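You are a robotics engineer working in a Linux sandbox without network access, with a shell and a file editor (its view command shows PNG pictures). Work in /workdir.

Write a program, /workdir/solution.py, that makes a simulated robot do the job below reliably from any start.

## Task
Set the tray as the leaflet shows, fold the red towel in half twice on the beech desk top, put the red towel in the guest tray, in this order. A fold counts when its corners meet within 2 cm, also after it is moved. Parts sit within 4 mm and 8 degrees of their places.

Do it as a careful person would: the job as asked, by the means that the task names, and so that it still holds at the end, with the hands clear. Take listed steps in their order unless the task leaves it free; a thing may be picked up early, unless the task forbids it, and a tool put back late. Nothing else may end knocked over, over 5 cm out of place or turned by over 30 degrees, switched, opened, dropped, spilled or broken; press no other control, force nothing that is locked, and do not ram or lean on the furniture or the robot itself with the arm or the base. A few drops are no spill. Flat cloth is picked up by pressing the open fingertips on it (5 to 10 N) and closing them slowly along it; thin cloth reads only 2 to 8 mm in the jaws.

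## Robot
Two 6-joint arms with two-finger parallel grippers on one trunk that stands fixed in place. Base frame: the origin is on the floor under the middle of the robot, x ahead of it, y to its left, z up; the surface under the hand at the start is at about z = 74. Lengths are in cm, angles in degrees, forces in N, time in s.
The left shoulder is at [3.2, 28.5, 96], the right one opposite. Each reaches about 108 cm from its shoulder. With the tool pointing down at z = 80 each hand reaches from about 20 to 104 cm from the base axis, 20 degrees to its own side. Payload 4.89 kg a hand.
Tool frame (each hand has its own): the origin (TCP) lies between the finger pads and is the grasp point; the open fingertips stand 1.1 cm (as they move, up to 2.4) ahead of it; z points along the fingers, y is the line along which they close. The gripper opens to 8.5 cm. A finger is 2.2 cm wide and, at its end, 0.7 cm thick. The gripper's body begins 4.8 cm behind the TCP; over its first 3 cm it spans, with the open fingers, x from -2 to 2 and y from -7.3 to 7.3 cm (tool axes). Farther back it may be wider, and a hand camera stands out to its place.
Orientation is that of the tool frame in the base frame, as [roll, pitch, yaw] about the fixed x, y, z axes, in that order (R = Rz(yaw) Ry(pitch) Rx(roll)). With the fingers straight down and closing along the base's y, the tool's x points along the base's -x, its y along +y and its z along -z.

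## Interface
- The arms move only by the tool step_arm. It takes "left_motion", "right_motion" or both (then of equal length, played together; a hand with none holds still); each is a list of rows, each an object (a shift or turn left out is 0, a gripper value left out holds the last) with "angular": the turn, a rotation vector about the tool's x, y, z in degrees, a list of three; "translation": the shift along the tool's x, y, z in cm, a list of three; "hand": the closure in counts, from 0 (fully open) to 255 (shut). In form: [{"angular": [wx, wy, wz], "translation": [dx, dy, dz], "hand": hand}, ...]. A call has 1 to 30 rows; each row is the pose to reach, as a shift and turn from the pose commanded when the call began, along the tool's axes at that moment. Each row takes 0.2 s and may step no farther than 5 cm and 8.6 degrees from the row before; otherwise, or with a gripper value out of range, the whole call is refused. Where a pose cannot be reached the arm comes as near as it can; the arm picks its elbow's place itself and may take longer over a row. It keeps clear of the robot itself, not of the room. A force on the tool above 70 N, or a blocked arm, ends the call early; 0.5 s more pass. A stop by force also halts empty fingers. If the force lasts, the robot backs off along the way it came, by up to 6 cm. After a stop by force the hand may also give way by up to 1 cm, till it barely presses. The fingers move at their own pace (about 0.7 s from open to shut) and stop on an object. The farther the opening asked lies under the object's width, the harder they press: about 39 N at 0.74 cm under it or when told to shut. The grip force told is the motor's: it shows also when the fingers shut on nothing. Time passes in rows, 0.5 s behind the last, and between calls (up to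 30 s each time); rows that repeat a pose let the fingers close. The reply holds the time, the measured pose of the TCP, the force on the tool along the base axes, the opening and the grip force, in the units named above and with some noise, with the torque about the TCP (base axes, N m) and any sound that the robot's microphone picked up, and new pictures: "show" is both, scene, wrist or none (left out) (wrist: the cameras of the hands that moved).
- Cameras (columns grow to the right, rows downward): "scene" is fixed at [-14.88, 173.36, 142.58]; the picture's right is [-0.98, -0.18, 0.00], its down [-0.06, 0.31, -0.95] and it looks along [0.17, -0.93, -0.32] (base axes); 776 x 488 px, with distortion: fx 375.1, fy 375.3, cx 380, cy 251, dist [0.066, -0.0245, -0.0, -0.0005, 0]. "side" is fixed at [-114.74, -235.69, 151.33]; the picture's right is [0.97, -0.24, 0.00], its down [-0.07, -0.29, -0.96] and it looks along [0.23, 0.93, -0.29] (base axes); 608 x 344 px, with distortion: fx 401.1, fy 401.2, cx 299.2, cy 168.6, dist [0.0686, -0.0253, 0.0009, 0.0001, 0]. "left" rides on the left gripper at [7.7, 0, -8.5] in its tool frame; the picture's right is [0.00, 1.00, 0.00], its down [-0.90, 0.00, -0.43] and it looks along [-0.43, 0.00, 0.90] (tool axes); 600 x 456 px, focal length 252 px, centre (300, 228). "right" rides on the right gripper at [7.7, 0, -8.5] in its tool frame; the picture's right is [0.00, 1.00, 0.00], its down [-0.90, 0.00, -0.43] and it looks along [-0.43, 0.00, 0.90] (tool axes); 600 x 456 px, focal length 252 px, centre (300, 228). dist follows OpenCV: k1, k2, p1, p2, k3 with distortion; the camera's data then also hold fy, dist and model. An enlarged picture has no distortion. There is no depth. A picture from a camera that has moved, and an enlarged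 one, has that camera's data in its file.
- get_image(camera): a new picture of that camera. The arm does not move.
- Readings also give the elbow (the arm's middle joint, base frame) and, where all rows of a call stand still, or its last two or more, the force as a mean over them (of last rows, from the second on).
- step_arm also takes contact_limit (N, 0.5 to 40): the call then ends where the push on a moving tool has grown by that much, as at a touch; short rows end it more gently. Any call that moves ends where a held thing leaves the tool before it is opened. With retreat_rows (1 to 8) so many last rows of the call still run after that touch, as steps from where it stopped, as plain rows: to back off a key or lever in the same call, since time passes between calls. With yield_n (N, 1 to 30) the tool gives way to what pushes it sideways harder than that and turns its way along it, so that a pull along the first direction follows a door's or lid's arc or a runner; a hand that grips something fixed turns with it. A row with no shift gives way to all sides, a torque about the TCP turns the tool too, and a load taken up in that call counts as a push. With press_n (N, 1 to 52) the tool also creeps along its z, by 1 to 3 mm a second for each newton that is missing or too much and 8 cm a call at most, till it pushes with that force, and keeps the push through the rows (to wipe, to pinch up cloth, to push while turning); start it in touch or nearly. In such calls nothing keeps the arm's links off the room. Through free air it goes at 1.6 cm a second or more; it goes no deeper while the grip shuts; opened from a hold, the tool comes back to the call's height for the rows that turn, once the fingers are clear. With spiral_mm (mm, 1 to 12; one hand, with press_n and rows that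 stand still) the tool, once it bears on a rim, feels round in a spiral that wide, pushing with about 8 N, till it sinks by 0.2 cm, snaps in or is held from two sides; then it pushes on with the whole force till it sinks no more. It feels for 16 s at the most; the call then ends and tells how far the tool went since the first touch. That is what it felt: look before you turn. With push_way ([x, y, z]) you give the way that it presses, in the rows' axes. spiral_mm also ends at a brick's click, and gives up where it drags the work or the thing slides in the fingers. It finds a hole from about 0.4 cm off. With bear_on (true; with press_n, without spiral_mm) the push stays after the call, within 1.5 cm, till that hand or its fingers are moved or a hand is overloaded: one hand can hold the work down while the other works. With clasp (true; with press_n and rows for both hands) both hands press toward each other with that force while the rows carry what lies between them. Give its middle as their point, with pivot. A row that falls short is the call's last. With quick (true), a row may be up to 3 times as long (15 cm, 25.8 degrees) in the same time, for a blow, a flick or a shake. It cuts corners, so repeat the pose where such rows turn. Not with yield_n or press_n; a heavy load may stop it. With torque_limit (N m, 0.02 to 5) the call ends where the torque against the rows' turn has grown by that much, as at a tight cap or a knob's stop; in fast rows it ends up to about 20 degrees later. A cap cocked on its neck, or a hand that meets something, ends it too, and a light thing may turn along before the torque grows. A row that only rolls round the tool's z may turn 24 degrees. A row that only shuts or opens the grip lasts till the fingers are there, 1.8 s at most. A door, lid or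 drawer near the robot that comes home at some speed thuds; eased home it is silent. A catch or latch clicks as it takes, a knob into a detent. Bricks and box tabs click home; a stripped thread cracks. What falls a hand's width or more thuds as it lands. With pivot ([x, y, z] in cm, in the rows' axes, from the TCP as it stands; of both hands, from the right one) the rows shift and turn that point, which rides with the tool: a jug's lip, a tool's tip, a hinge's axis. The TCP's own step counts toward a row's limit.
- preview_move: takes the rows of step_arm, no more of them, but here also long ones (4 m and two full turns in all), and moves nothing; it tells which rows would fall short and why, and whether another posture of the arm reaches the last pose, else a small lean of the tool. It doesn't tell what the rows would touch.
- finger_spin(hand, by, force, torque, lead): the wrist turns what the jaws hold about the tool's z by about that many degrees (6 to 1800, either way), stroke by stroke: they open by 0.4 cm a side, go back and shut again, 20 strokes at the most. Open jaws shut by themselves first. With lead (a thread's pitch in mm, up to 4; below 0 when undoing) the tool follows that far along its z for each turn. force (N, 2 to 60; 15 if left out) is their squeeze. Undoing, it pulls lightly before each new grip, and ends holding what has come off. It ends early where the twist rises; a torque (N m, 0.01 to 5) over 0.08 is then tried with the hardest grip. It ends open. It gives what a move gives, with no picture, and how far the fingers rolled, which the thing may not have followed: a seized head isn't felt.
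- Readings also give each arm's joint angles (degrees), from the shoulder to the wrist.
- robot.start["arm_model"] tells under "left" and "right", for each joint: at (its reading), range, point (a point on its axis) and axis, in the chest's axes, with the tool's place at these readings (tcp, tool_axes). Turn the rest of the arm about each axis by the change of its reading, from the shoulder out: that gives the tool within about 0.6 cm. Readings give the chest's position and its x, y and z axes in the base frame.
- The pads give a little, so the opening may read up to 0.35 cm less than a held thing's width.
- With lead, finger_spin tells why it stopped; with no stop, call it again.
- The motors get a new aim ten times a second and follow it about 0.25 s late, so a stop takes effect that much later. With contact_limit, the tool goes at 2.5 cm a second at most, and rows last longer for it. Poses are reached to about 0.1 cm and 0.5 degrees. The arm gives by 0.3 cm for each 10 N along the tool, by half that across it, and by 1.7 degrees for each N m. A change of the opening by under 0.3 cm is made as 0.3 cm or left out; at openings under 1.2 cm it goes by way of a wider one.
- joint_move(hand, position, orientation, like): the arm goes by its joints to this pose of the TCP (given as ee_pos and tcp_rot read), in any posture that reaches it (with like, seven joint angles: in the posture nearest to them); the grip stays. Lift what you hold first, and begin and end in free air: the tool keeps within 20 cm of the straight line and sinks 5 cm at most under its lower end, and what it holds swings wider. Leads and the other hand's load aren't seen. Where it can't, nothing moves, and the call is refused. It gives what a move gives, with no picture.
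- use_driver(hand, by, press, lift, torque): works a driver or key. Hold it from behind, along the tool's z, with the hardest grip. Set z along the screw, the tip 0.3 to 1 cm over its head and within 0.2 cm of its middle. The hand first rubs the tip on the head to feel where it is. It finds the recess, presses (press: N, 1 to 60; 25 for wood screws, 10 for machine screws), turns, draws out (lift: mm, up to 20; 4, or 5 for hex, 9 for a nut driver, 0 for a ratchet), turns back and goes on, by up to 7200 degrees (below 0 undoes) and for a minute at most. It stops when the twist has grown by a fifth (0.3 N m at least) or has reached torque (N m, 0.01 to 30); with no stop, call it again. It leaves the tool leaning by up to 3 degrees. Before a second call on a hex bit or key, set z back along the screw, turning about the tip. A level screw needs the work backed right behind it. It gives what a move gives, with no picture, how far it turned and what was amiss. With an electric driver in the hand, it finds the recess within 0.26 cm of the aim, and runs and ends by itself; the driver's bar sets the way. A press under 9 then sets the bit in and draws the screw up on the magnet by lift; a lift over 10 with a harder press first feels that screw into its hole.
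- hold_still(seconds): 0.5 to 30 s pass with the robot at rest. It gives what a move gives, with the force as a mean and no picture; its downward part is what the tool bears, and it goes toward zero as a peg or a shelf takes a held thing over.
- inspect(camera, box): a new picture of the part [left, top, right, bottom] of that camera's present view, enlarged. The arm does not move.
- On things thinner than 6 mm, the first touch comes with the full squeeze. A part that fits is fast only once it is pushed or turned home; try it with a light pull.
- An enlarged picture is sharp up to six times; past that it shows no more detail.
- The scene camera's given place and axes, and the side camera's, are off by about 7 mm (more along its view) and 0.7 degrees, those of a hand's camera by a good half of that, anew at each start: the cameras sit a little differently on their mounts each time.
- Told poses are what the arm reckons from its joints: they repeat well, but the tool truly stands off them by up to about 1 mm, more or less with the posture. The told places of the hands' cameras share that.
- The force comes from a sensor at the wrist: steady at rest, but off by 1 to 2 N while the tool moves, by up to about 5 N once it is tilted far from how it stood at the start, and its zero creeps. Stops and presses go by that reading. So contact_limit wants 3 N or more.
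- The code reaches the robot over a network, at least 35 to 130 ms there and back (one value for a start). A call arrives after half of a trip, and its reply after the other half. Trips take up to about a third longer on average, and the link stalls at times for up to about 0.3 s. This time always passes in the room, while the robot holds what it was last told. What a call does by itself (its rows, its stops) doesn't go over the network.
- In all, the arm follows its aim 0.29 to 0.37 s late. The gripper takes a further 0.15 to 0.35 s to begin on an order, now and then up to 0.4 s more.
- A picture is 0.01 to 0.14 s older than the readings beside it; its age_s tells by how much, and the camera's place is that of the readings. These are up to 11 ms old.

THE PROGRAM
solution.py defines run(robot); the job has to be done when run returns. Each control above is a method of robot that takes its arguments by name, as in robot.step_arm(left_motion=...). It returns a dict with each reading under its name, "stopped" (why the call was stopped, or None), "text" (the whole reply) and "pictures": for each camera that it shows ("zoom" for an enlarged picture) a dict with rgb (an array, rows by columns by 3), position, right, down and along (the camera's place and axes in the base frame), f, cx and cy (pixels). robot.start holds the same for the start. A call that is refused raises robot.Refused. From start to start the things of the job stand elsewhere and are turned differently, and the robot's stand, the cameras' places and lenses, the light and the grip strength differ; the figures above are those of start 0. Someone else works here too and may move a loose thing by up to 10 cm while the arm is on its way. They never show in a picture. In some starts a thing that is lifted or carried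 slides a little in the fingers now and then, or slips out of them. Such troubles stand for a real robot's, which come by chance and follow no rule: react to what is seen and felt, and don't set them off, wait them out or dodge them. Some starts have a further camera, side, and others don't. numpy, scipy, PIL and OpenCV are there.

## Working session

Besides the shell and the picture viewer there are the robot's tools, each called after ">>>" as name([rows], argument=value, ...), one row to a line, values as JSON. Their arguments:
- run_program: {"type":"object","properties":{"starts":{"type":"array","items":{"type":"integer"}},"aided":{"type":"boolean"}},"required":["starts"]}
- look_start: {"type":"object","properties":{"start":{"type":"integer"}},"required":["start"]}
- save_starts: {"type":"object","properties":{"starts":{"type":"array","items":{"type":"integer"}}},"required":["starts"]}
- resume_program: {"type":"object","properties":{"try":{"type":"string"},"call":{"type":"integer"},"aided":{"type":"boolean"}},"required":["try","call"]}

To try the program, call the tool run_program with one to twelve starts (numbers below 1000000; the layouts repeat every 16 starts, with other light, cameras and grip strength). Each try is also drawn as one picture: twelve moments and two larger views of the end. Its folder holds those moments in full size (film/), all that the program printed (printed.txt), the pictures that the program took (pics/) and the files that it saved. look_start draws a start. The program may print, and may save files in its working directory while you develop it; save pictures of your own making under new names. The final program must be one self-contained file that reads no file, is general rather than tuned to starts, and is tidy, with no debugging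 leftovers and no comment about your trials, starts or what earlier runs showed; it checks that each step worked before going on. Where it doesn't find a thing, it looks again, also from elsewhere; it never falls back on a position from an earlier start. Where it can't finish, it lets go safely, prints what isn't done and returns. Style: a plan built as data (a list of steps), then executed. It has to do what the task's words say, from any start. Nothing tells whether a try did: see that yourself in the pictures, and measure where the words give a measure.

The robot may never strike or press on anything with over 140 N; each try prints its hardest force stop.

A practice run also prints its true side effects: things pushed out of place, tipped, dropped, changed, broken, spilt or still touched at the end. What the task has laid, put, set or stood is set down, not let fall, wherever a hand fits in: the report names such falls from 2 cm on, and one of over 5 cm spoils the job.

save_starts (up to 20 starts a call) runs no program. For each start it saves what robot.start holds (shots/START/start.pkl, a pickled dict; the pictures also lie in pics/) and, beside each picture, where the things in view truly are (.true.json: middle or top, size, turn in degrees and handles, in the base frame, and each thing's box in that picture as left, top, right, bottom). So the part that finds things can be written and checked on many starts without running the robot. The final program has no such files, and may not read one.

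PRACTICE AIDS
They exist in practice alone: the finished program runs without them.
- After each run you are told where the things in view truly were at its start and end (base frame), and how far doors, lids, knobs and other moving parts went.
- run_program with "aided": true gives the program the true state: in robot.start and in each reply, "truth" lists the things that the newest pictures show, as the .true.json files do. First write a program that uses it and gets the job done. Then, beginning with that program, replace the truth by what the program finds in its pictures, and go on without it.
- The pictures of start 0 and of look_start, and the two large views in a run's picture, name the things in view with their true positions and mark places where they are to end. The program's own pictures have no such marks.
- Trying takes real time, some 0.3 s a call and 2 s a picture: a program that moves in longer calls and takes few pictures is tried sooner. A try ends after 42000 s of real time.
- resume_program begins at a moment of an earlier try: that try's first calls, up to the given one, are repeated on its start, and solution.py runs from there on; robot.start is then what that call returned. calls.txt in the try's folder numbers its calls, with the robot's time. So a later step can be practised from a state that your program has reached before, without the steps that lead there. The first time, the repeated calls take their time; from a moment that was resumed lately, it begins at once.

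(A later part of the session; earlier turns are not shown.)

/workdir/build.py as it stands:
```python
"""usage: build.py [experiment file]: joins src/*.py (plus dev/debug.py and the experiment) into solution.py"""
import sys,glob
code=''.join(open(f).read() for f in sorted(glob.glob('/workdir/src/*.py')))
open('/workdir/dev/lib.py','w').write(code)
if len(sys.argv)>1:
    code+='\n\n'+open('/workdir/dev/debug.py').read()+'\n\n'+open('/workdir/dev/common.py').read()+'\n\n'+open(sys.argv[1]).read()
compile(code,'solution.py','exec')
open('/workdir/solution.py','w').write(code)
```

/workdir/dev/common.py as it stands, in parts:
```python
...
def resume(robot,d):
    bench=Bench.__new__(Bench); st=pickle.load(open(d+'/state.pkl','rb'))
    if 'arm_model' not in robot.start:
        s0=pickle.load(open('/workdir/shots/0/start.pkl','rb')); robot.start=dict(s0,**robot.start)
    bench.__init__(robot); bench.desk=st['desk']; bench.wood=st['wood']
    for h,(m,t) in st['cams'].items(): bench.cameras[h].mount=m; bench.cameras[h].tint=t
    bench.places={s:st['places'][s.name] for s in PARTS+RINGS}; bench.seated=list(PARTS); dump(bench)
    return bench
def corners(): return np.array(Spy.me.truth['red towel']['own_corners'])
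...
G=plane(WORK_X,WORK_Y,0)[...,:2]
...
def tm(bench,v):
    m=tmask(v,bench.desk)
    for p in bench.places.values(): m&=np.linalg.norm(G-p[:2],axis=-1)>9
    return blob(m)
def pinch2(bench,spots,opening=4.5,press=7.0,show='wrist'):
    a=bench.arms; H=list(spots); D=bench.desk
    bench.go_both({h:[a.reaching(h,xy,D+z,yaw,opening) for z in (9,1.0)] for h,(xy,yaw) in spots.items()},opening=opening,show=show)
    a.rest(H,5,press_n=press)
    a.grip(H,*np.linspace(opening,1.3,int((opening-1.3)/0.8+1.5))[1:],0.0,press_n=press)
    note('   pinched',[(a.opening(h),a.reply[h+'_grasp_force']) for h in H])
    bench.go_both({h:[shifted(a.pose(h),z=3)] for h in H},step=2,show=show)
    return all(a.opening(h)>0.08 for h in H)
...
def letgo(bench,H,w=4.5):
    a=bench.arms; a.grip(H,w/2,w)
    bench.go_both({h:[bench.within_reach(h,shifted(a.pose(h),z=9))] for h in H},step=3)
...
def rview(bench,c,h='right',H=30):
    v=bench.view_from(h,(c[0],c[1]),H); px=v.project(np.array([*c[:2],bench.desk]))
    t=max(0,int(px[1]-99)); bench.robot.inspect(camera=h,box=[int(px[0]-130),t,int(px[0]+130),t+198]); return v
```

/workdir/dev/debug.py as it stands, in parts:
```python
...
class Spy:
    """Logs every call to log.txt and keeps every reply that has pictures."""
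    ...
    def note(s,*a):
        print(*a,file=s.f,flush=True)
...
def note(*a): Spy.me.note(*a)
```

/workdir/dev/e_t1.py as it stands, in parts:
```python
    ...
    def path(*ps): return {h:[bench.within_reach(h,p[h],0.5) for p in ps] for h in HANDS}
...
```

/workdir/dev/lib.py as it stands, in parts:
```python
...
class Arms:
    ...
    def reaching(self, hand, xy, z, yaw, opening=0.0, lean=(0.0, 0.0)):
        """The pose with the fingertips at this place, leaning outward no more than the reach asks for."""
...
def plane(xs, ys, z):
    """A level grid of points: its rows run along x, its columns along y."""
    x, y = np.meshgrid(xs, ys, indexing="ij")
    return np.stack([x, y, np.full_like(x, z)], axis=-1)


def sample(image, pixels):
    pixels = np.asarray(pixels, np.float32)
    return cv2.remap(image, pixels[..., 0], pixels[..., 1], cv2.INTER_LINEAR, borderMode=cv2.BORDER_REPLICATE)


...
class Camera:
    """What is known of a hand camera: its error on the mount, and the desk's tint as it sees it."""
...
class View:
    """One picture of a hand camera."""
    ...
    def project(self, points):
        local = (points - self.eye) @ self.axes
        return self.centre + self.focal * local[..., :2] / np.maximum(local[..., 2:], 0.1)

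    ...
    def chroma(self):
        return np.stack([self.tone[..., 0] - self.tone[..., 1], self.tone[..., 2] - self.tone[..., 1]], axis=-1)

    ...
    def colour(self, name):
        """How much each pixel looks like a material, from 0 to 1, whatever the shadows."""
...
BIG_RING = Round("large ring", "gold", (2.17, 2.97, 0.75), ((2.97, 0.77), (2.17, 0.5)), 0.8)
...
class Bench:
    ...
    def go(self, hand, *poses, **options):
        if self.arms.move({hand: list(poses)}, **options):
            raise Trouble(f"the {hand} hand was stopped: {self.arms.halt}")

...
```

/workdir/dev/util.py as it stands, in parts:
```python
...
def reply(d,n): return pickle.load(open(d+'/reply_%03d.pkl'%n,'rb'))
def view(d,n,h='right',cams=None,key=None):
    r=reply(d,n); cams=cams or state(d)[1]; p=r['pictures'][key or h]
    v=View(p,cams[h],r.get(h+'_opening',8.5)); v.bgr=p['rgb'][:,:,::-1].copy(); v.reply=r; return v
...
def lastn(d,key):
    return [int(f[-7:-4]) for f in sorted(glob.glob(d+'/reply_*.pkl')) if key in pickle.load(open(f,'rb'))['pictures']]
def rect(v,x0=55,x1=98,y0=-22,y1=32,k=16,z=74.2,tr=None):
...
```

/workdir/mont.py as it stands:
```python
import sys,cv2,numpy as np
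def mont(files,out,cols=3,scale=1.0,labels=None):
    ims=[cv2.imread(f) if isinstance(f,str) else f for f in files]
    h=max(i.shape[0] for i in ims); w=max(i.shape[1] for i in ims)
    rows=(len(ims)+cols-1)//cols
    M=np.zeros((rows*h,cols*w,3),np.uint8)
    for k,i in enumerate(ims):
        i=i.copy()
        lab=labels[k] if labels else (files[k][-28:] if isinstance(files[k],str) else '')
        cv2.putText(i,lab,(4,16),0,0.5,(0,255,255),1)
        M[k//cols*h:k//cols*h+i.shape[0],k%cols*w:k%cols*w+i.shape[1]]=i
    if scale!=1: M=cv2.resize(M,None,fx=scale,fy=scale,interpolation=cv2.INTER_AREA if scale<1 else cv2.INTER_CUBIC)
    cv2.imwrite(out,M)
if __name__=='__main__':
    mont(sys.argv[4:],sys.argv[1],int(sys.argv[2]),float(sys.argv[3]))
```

View /workdir/view/a.png

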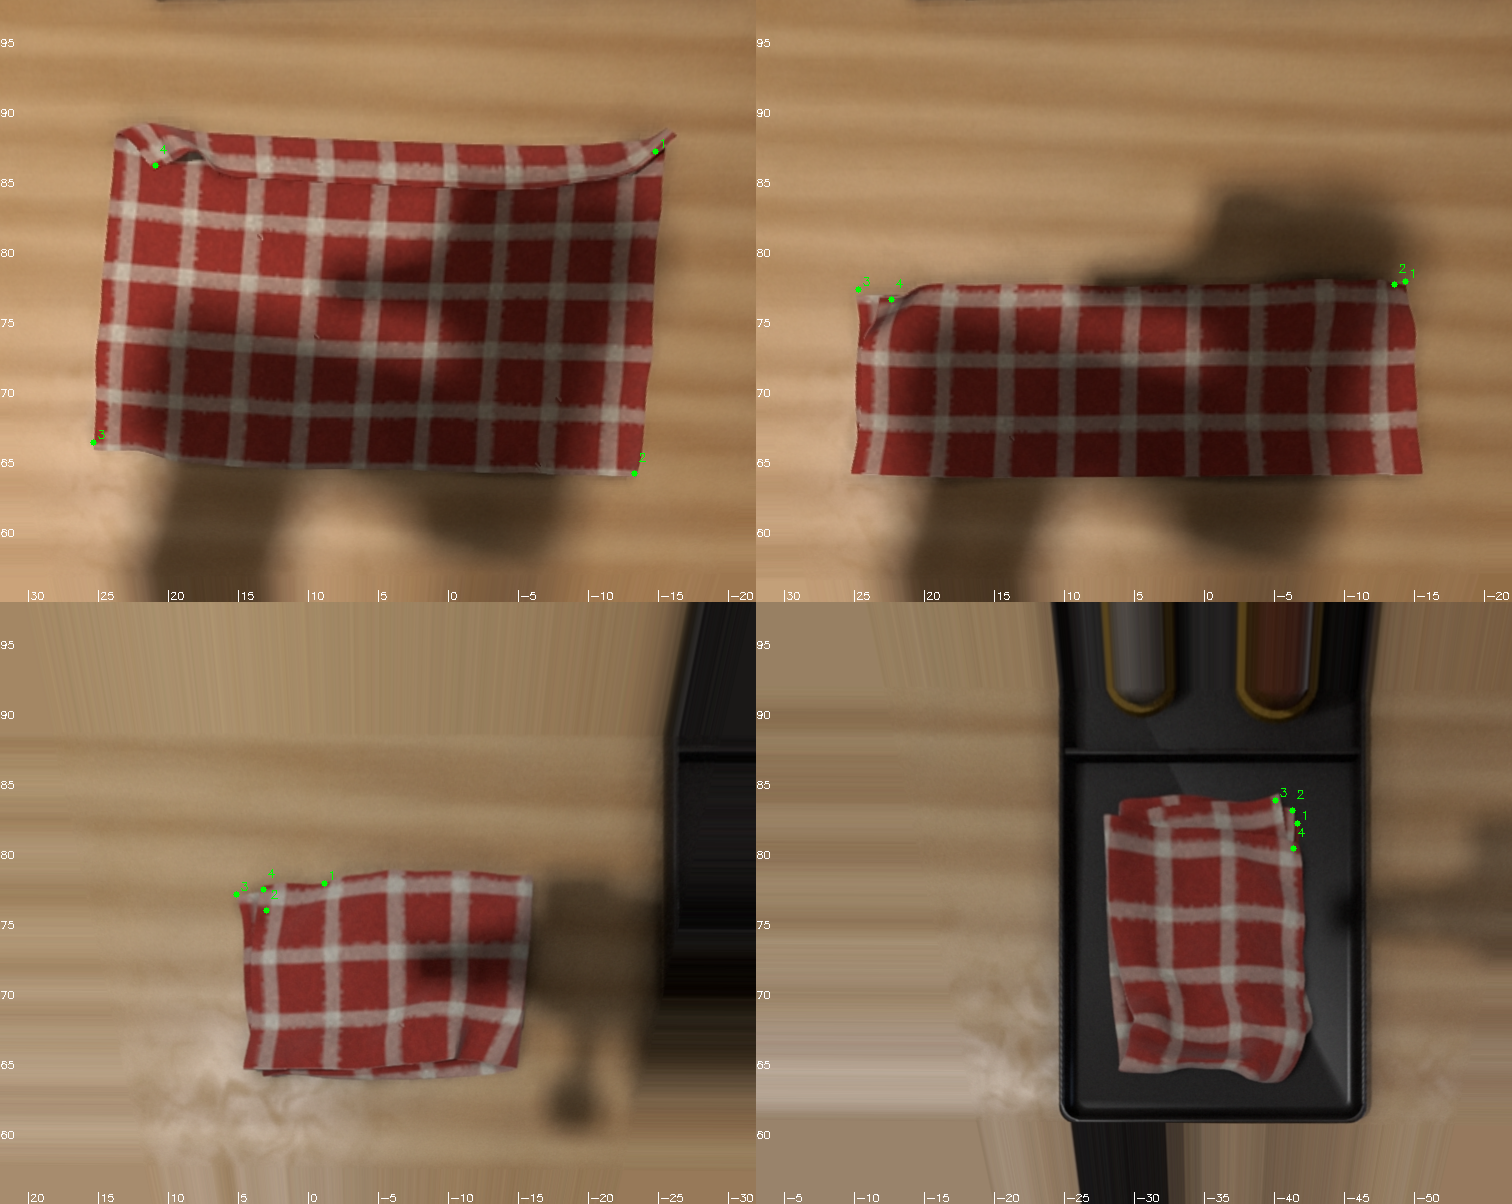

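```bash
cd /workdir && head -20 runs/009_start18/calls.txt | cut -c1-150; ls runs/009_start18 | head -50 | tr '\n' ' '; cat > dev/e_f2.py <<'E'
def spread():
    C=corners(); d=np.linalg.norm(C[:,None]-C[None],axis=-1); note('   SPREAD all %.2f first3 %.2f'%(d.max(),d[:3,:3].max()),(C-C[:3].mean(0)).round(1).tolist())
def run(robot):
    V=int(os.path.basename(os.getcwd())[:3])%3
    robot=Spy(robot); bench=resume(robot,'/workdir/runs/008_start18'); a=bench.arms; D=bench.desk
    o2,lean2,o3,in3=[(4.0,0,5.0,1.0),(7.0,25,7.0,2.5),(5.5,15,4.0,0.0)][V]
    note('variant',V,o2,lean2,o3,in3)
    mid=np.array([70.8,4.9])
    pinch2(bench,{'right':(mid,0)},o2)
    H=19.4-o2/2+1.0
    R=lambda xy,z,yaw=0,lean=(0,0): a.reaching('right',xy,D+z,yaw,0.0,lean)
    bench.go('right',R(mid,H+2),R(mid+(0,16),H+2),step=2.5,show='both')
    bench.go('right',R(mid+(0,6),H-3),R(mid+(0,-10),5,0,(0,lean2)),R(mid+(0,-19),1.0,0,(0,lean2)),step=2.5,show='wrist')
    spread()
    letgo(bench,['right'],3.0)
    v=rview(bench,mid+(0,-10)); spread()
    m=tm(bench,v); P=G[m]; c=np.array([P[:,0].mean(),np.percentile(P[:,1],1)+0.3])
    pinch2(bench,{'right':(c+(0,in3),0)},o3)
    T=bench.places[BIG_RING][:2]+(-18.1,4.5)
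    bench.go('right',R(c+(0,8),16),R(c+(0,12),22),R((T[0]-18,c[1]-4),23,45),R(T+(-21,0),22,90),step=3,show='both'); spread()
    bench.go('right',R(T+(-15,0),14,90),R(T+(0,0),6,90),R(T+(8.3,0),1.6,90,(10,0)),step=2.5,show='wrist'); spread()
    letgo(bench,['right'],2.5)
    rview(bench,T); spread()
E
python build.py dev/e_f2.py
```

```text
1 2.4 s step_arm
2 7.8 s step_arm
3 10.4 s step_arm
4 11.6 s step_arm
5 13.1 s step_arm
6 16.1 s step_arm
7 20.9 s step_arm
8 23.6 s step_arm
9 26.0 s step_arm
10 29.5 s step_arm
11 34.1 s step_arm
12 37.4 s step_arm
13 49.4 s step_arm
14 50.6 s step_arm
15 53.3 s step_arm
16 55.1 s step_arm
17 56.5 s step_arm
18 58.6 s step_arm
19 60.8 s step_arm
20 63.5 s step_arm
calls.txt film film.png log.txt pics printed.txt reply_001.pkl reply_004.pkl reply_005.pkl reply_006.pkl reply_007.pkl reply_010.pkl reply_011.pkl reply_013.pkl reply_016.pkl reply_017.pkl reply_018.pkl reply_021.pkl reply_022.pkl reply_023.pkl reply_026.pkl reply_027.pkl reply_028.pkl reply_031.pkl reply_032.pkl solution.py state.pkl 
```

```bash
cd /workdir && sed -n '88,104p' runs/009_start18/calls.txt
```

```text
88 241.2 s step_arm
89 243.0 s step_arm
90 246.2 s step_arm
91 250.2 s step_arm
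92 252.0 s step_arm
93 259.2 s step_arm
94 261.2 s step_arm
95 263.6 s step_arm
96 264.9 s step_arm
97 268.7 s step_arm
98 270.5 s step_arm
99 272.2 s step_arm
100 275.8 s step_arm
101 275.9 s inspect
102 278.6 s step_arm
103 281.6 s step_arm
104 283.3 s step_arm
```

>>> resume_program(try="009_start18", call=102, aided=true)

```text
start 18: the program ran to its end; ended at 338 s after 20 calls; force stops 0; side effects: none; picture: runs/010_start18/film.png
truly, at the start (base frame, cm): clay cup middle [92.0, -15.7, 77.6], turned 84.0 degrees; tea strainer middle [73.7, -0.6, 76.4], turned 70.0 degrees; clay lid middle [74.0, -18.0, 75.5], turned 50.0 degrees; sugar pot middle [88.1, -7.7, 76.8], turned 123.0 degrees; red towel middle [75.7, 28.5, 75.7], its own corners [[67.7, 24.5, 74.1], [75.7, 18.7, 74.1], [79.2, 41.4, 74.1], [66.3, 33.5, 74.1]], 32% lying open; beech desk top top [87.8, -1.0, 74.0], turned -90.0 degrees; guest tray top [74.0, -35.5, 74.5], turned -90.0 degrees; guest tray middle [79.6, -35.5, 75.0], turned -90.0 degrees
truly, at the end (base frame, cm): clay cup middle [92.1, -40.0, 78.1], turned 94.0 degrees; tea strainer middle [92.1, -40.2, 80.1], turned 71.0 degrees; clay lid middle [92.2, -40.3, 83.4], turned 54.0 degrees; sugar pot middle [92.0, -30.6, 77.3], turned 128.0 degrees; red towel middle [76.9, -35.7, 75.3], its own corners [[67.5, -34.9, 74.6], [67.7, -28.9, 74.6], [67.0, -30.0, 75.4], [69.8, -29.0, 75.9]], 24% lying open; beech desk top top [87.8, -1.0, 74.0], turned -90.0 degrees; guest tray top [74.0, -35.5, 74.5], turned -90.0 degrees; guest tray middle [79.6, -35.5, 75.0], turned -90.0 degrees
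```

>>> resume_program(try="009_start18", call=102, aided=true)

```text
start 18: the program ran to its end; ended at 337 s after 20 calls; force stops 0; side effects: none; picture: runs/011_start18/film.png
truly, at the start (base frame, cm): clay cup middle [92.0, -15.7, 77.6], turned 84.0 degrees; tea strainer middle [73.7, -0.6, 76.4], turned 70.0 degrees; clay lid middle [74.0, -18.0, 75.5], turned 50.0 degrees; sugar pot middle [88.1, -7.7, 76.8], turned 123.0 degrees; red towel middle [75.7, 28.5, 75.7], its own corners [[67.7, 24.5, 74.1], [75.7, 18.7, 74.1], [79.2, 41.4, 74.1], [66.3, 33.5, 74.1]], 32% lying open; beech desk top top [87.8, -1.0, 74.0], turned -90.0 degrees; guest tray top [74.0, -35.5, 74.5], turned -90.0 degrees; guest tray middle [79.6, -35.5, 75.0], turned -90.0 degrees
truly, at the end (base frame, cm): clay cup middle [92.1, -40.0, 78.1], turned 94.0 degrees; tea strainer middle [92.1, -40.2, 80.1], turned 71.0 degrees; clay lid middle [92.2, -40.3, 83.4], turned 54.0 degrees; sugar pot middle [92.0, -30.6, 77.3], turned 128.0 degrees; red towel middle [70.8, -36.8, 75.6], its own corners [[64.1, -29.2, 74.6], [62.4, -47.2, 74.1], [57.3, -32.6, 74.1], [64.3, -29.8, 74.8]], 34% lying open; beech desk top top [87.8, -1.0, 74.0], turned -90.0 degrees; guest tray top [74.0, -35.5, 74.5], turned -90.0 degrees; guest tray middle [79.6, -35.5, 75.0], turned -90.0 degrees
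```

>>> resume_program(try="009_start18", call=102, aided=true)

```text
start 18: the program ran to its end; ended at 326 s after 20 calls; force stops 0; side effects: none; picture: runs/012_start18/film.png
truly, at the start (base frame, cm): clay cup middle [92.0, -15.7, 77.6], turned 84.0 degrees; tea strainer middle [73.7, -0.6, 76.4], turned 70.0 degrees; clay lid middle [74.0, -18.0, 75.5], turned 50.0 degrees; sugar pot middle [88.1, -7.7, 76.8], turned 123.0 degrees; red towel middle [75.7, 28.5, 75.7], its own corners [[67.7, 24.5, 74.1], [75.7, 18.7, 74.1], [79.2, 41.4, 74.1], [66.3, 33.5, 74.1]], 32% lying open; beech desk top top [87.8, -1.0, 74.0], turned -90.0 degrees; guest tray top [74.0, -35.5, 74.5], turned -90.0 degrees; guest tray middle [79.6, -35.5, 75.0], turned -90.0 degrees
truly, at the end (base frame, cm): clay cup middle [92.1, -40.0, 78.1], turned 94.0 degrees; tea strainer middle [92.1, -40.2, 80.1], turned 71.0 degrees; clay lid middle [92.2, -40.3, 83.4], turned 54.0 degrees; sugar pot middle [92.0, -30.6, 77.3], turned 128.0 degrees; red towel middle [72.1, -37.4, 75.7], its own corners [[63.4, -30.5, 75.8], [60.2, -35.7, 76.8], [61.5, -42.0, 76.9], [64.2, -35.8, 76.0]], 30% lying open; beech desk top top [87.8, -1.0, 74.0], turned -90.0 degrees; guest tray top [74.0, -35.5, 74.5], turned -90.0 degrees; guest tray middle [79.6, -35.5, 75.0], turned -90.0 degrees
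```

```bash
cd /workdir; for d in runs/01[012]_start18; do echo $d; grep -E "variant|SPREAD|pinched|STOP" $d/log.txt | cut -c1-200; grep -oE " o[0-9.]+" $d/log.txt | tr '\n' ' '; echo; done
```

```text
runs/010_start18
variant 1 7.0 25 7.0 2.5
   pinched [(0.43, 4.7)]
   SPREAD all 6.36 first3 6.14 [[-3.6, -1.3, -0.3], [1.5, 0.6, -0.3], [2.1, 0.8, 0.6], [2.3, -1.9, 2.0]]
   SPREAD all 6.50 first3 6.22 [[-3.6, -1.4, -0.1], [1.5, 0.5, -0.1], [2.2, 0.8, 0.3], [2.6, -1.8, 1.8]]
   pinched [(0.6, 6.7)]
   SPREAD all 7.31 first3 5.49 [[2.3, -2.7, 0.4], [-0.2, 2.0, 0.1], [-2.0, 0.6, -0.5], [-3.4, 1.2, 2.8]]
   SPREAD all 6.50 first3 6.00 [[0.1, -3.6, -0.3], [0.3, 2.4, -0.3], [-0.4, 1.3, 0.5], [2.5, 2.2, 1.4]]
   SPREAD all 6.46 first3 6.00 [[0.1, -3.6, -0.3], [0.3, 2.4, -0.3], [-0.4, 1.3, 0.5], [2.4, 2.3, 1.0]]
 o7.03  o7.13  o0.43  o0.41  o0.41  o0.41  o3.00  o3.00  o8.52  o7.01  o7.13  o0.60  o0.53  o0.53  o0.53  o2.47  o2.52  o8.52 
runs/011_start18
variant 2 5.5 15 4.0 0.0
   pinched [(0.41, 3.5)]
   SPREAD all 15.68 first3 15.68 [[9.0, -0.9, -0.1], [-3.6, -4.4, -0.2], [-5.4, 5.3, 0.2], [7.5, -0.6, 1.3]]
   SPREAD all 15.78 first3 15.78 [[9.0, -0.9, -0.1], [-3.6, -4.3, -0.2], [-5.5, 5.3, 0.4], [7.6, -0.4, 0.7]]
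   pinched [(0.53, 7.2)]
   SPREAD all 15.69 first3 15.69 [[-0.4, 8.4, 3.9], [3.8, -5.9, -1.0], [-3.4, -2.4, -2.8], [-2.1, 5.3, 4.8]]
   SPREAD all 18.09 first3 18.09 [[2.8, 7.1, 0.3], [1.1, -10.9, -0.2], [-4.0, 3.7, -0.2], [3.0, 6.5, 0.5]]
   SPREAD all 18.09 first3 18.09 [[2.8, 7.1, 0.3], [1.1, -10.9, -0.2], [-4.0, 3.7, -0.2], [3.0, 6.5, 0.5]]
 o5.52  o5.59  o0.41  o0.19  o0.19  o0.19  o3.00  o3.00  o8.52  o4.03  o4.13  o0.53  o0.19  o0.19  o0.19  o2.52  o2.52  o8.52 
runs/012_start18
variant 0 4.0 0 5.0 1.0
   pinched [(0.19, 28.9)]
   SPREAD all 18.59 first3 18.59 [[7.8, -0.4, 1.3], [1.6, -6.0, -0.6], [-9.4, 6.4, -0.6], [7.6, -0.1, 1.4]]
   SPREAD all 18.38 first3 18.38 [[7.7, -0.3, 1.1], [1.5, -6.1, -0.5], [-9.3, 6.5, -0.5], [7.5, -0.0, 1.2]]
   pinched [(0.77, 25.7)]
   SPREAD all 15.04 first3 15.04 [[-4.0, 6.7, 1.7], [3.8, 0.9, -1.3], [0.2, -7.6, -0.3], [-8.3, 1.4, 2.9]]
   SPREAD all 11.46 first3 11.46 [[1.9, 5.4, -0.5], [-1.7, 0.5, 0.1], [-0.3, -5.8, 0.5], [2.9, 0.5, -0.7]]
   SPREAD all 11.71 first3 11.71 [[1.7, 5.6, -0.7], [-1.5, 0.4, 0.3], [-0.2, -5.9, 0.4], [2.5, 0.3, -0.5]]
 o3.96  o4.01  o0.19  o0.19  o0.19  o0.19  o3.00  o3.00  o8.52  o5.04  o5.04  o0.77  o0.24  o0.24  o0.24  o2.52  o2.57  o8.52 
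```

```bash
cd /workdir
cd dev && cat > t12.py <<'E'
from util import *
ims=[];lab=[]
for r in ('010','011','012'):
    d=f'/workdir/runs/{r}_start18'
    fs=sorted(glob.glob(d+'/pics/*_right.png')+glob.glob(d+'/pics/*_zoom.png'))
    print([f.split('/')[-1] for f in fs])
    for k in (1,2,3,5): ims.append(fs[k]); lab.append(r+fs[k][-14:])
mont(ims,'/workdir/view/a.png',4,0.7,lab)
E
python t12.py; cut -c1-200 ../runs/010_start18/log.txt | head -14
```

```text
['137_right.png', '141_right.png', '142_right.png', '143_right.png', '146_right.png', '147_zoom.png', '148_right.png', '152_right.png', '153_right.png', '154_right.png', '157_right.png', '158_zoom.png']
['138_right.png', '142_right.png', '143_right.png', '144_right.png', '147_right.png', '148_zoom.png', '149_right.png', '153_right.png', '154_right.png', '155_right.png', '158_right.png', '159_zoom.png']
['138_right.png', '141_right.png', '142_right.png', '143_right.png', '146_right.png', '147_zoom.png', '148_right.png', '152_right.png', '153_right.png', '154_right.png', '157_right.png', '158_zoom.png']
variant 1 7.0 25 7.0 2.5
#1 11s step_arm t=281.8 | r12 [70.68, 4.78, 76.62] [-179.8, -0.2, 179.9] F[0.1, -0.3, 0.1] o7.03 show=wrist
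      towel [[77.9, -14.4, 74.1], [77.7, -13.6, 74.1], [77.3, 24.7, 74.4], [76.6, 22.3, 76.9]] 0.51 76.9
#2 27s step_arm t=283.6 | r5 [70.72, 4.78, 75.81] [-179.8, -0.1, 179.9] F[-1.6, -0.8, 8.4] o7.13 press_n=7.0
#3 164s step_arm t=292.3 | r8 [70.77, 4.87, 76.64] [-179.9, -0.1, 179.9] F[-0.5, 1.0, 7.6] o0.43 press_n=7.0
   pinched [(0.43, 4.7)]
#4 183s step_arm t=293.7 | r3 [70.7, 4.75, 79.28] [-179.7, -0.2, 179.9] F[0.5, -0.1, 0.0] o0.41 show=wrist
      towel [[78.0, -10.9, 74.2], [77.8, -10.7, 74.1], [77.0, 22.0, 74.4], [76.0, 18.9, 77.0]] 0.41 79.8
#5 237s step_arm t=297.2 | r14 [70.46, 20.6, 95.05] [174.5, 5.6, 179.9] F[0.2, -0.5, -0.3] o0.41 show=both
      towel [[77.9, 17.6, 76.9], [78.1, 20.3, 75.2], [78.8, 21.8, 75.5], [79.4, 23.4, 78.7]] 0.08 95.4
#6 308s step_arm t=301.6 | r18 [70.78, -15.17, 76.99] [155.0, 0.0, -179.8] F[0.5, -0.2, 1.8] o0.41 show=wrist
      towel [[71.6, 1.7, 74.1], [76.7, 3.6, 74.1], [77.3, 3.8, 75.0], [77.5, 1.1, 76.4]] 0.23 77.4
   SPREAD all 6.36 first3 6.14 [[-3.6, -1.3, -0.3], [1.5, 0.6, -0.3], [2.1, 0.8, 0.6], [2.3, -1.9, 2.0]]
#7 330s step_arm t=303.4 | r2 [70.78, -15.17, 77.01] [155.0, 0.0, -179.8] F[0.2, -0.5, 1.5] o3.00 
```

View /workdir/view/a.png

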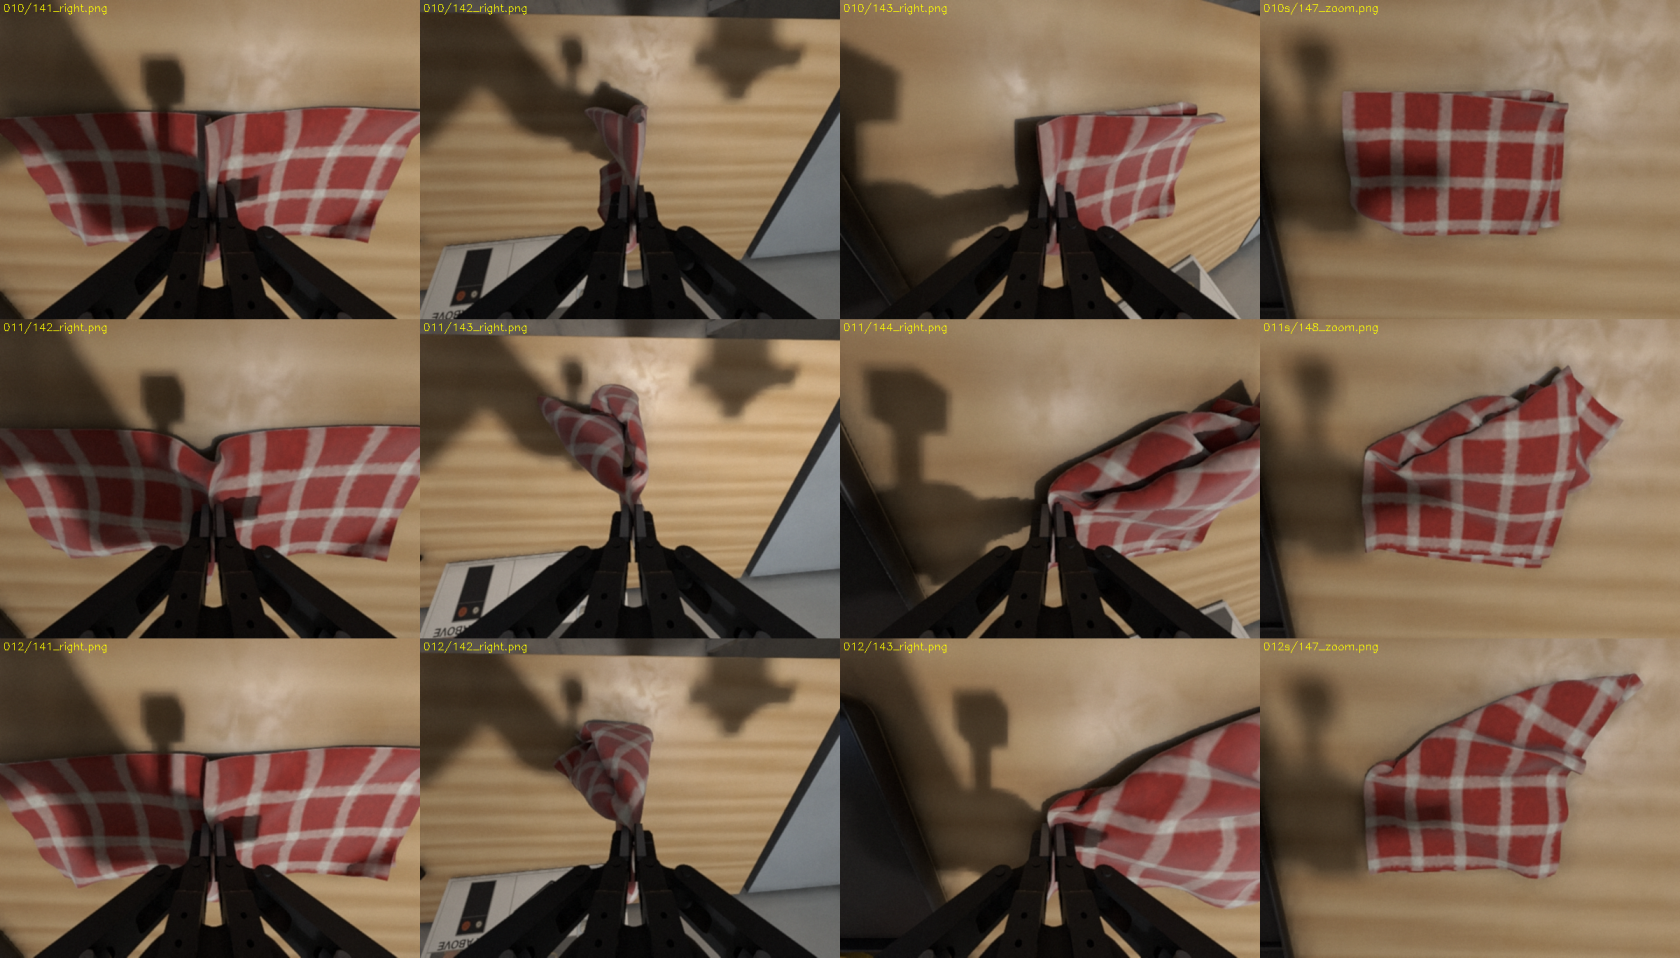

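```bash
cd /workdir
cd dev && cat > t13.py <<'E'
from util import *
ims=[];lab=[]
seen=set()
for d in sorted(glob.glob('/workdir/runs/00[5678]_start*'),reverse=True):
    s=int(d.split('start')[-1])%16
    if s in seen or not os.path.exists(d+'/reply_001.pkl'): continue
    seen.add(s); r=reply(d,1); p=r['pictures']['left']; v=View(p,Camera(),8.5); v.bgr=p['rgb'][:,:,::-1].copy(); v.reply=r
    ims.append(rect(v,54,98,0,54,k=8)); lab.append(d[-11:])
print(sorted(seen))
mont(ims,'/workdir/view/a.png',4,1.0,lab)
E
python t13.py
```

```text
[0, 1, 2, 3, 4, 5, 6, 7, 8, 9, 10, 11, 13, 14, 15]
```

View /workdir/view/a.png

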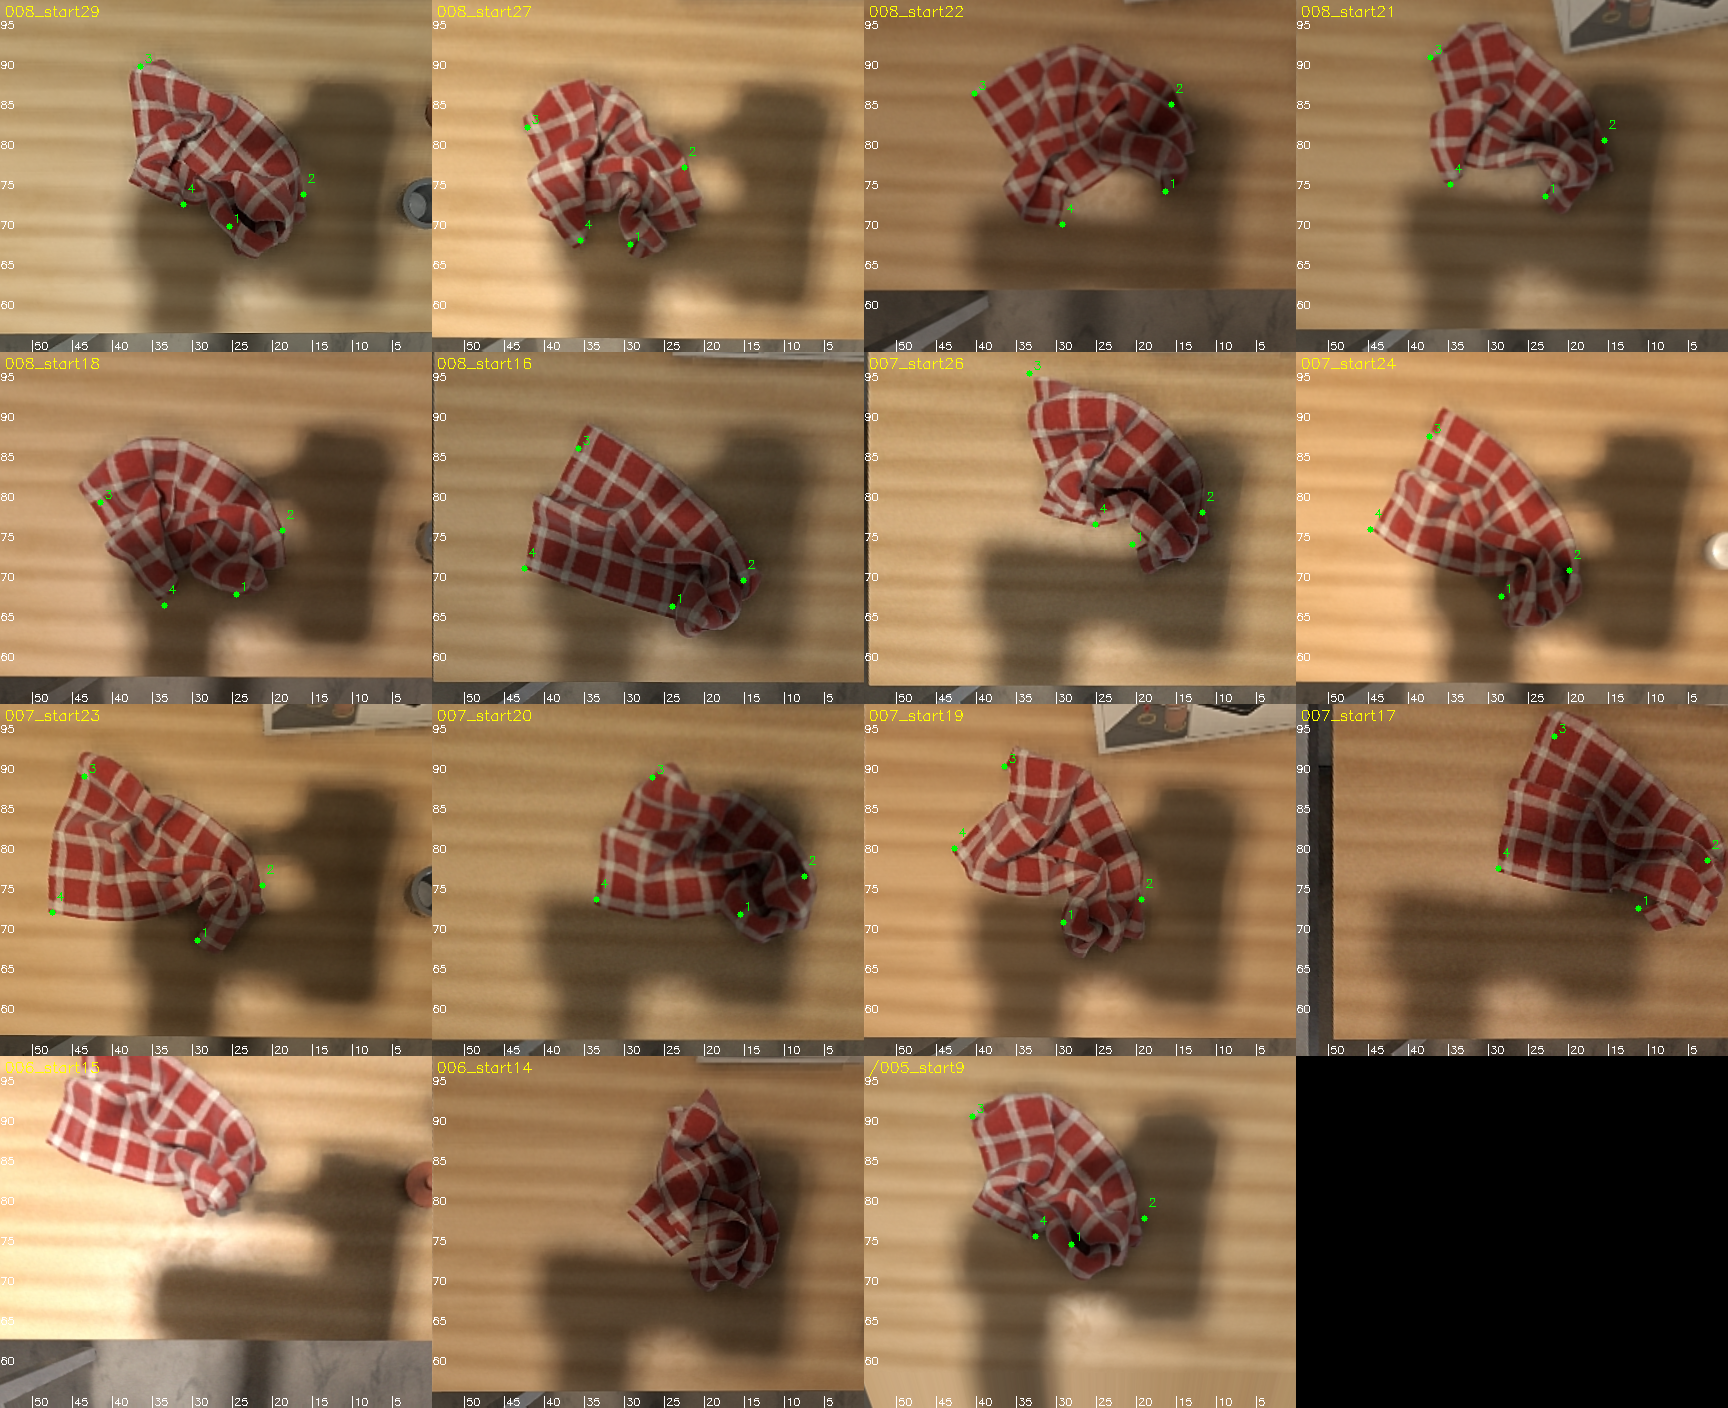

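```bash
cd /workdir/dev && cat > t12.py <<'E'
from util import *
d='/workdir/runs/010_start18'
fs=sorted(glob.glob(d+'/pics/*_right.png')+glob.glob(d+'/pics/*_zoom.png'))
mont([fs[k] for k in (7,8,9,11)],'/workdir/view/a.png',4,0.75)
E
python t12.py
```

```text
(no output)
```

View /workdir/view/a.png

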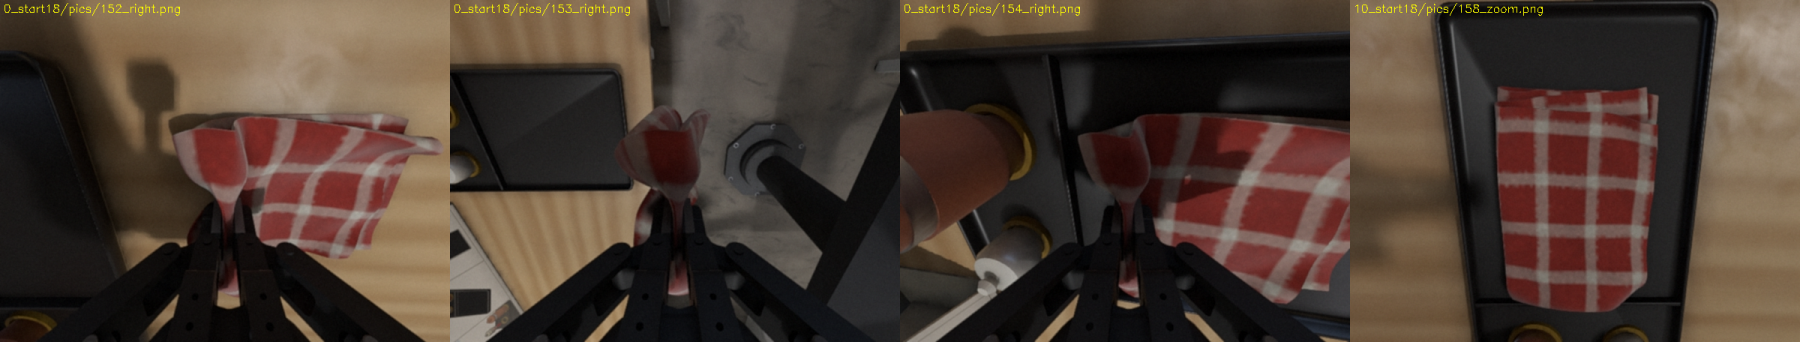

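```bash
cd /workdir/dev && cat > t14.py <<'E'
from util import *
ims=[];lab=[]
def show(d,n,h,y0,y1):
    v=view(d,n,h); g=plane(np.arange(95,55,-.125),np.arange(y1,y0,-.125),74.3); px=v.project(g)
    ims.append(sample(v.bgr,px)); lab.append(d[-11:])
    red,blue=np.moveaxis(v.chroma()-v.camera.tint,-1,0)
    t=sample(v.colour('towel'),px); ims.append((np.dstack([t]*3)*255).astype(np.uint8)); lab.append('towel')
    b=sample(blue+0.25*red,px); ims.append((np.dstack([np.clip(b/0.6+0.2,0,1)]*3)*255).astype(np.uint8)); lab.append('b+.25r')
    b=sample(red,px); ims.append((np.dstack([np.clip(b/1.5+0.4,0,1)]*3)*255).astype(np.uint8)); lab.append('red')
for d,k,h,y0,y1 in (('008_start22',-2,'left',-22,32),('008_start18',-1,'left',-22,32),('008_start27',-2,'left',-22,32),('010_start18',-1,'right',-62,-8)):
    d='/workdir/runs/'+d; show(d,lastn(d,'zoom')[k]-1,h,y0,y1)
mont(ims,'/workdir/view/a.png',4,1.0,lab)
E
python t14.py
```

```text
(no output)
```

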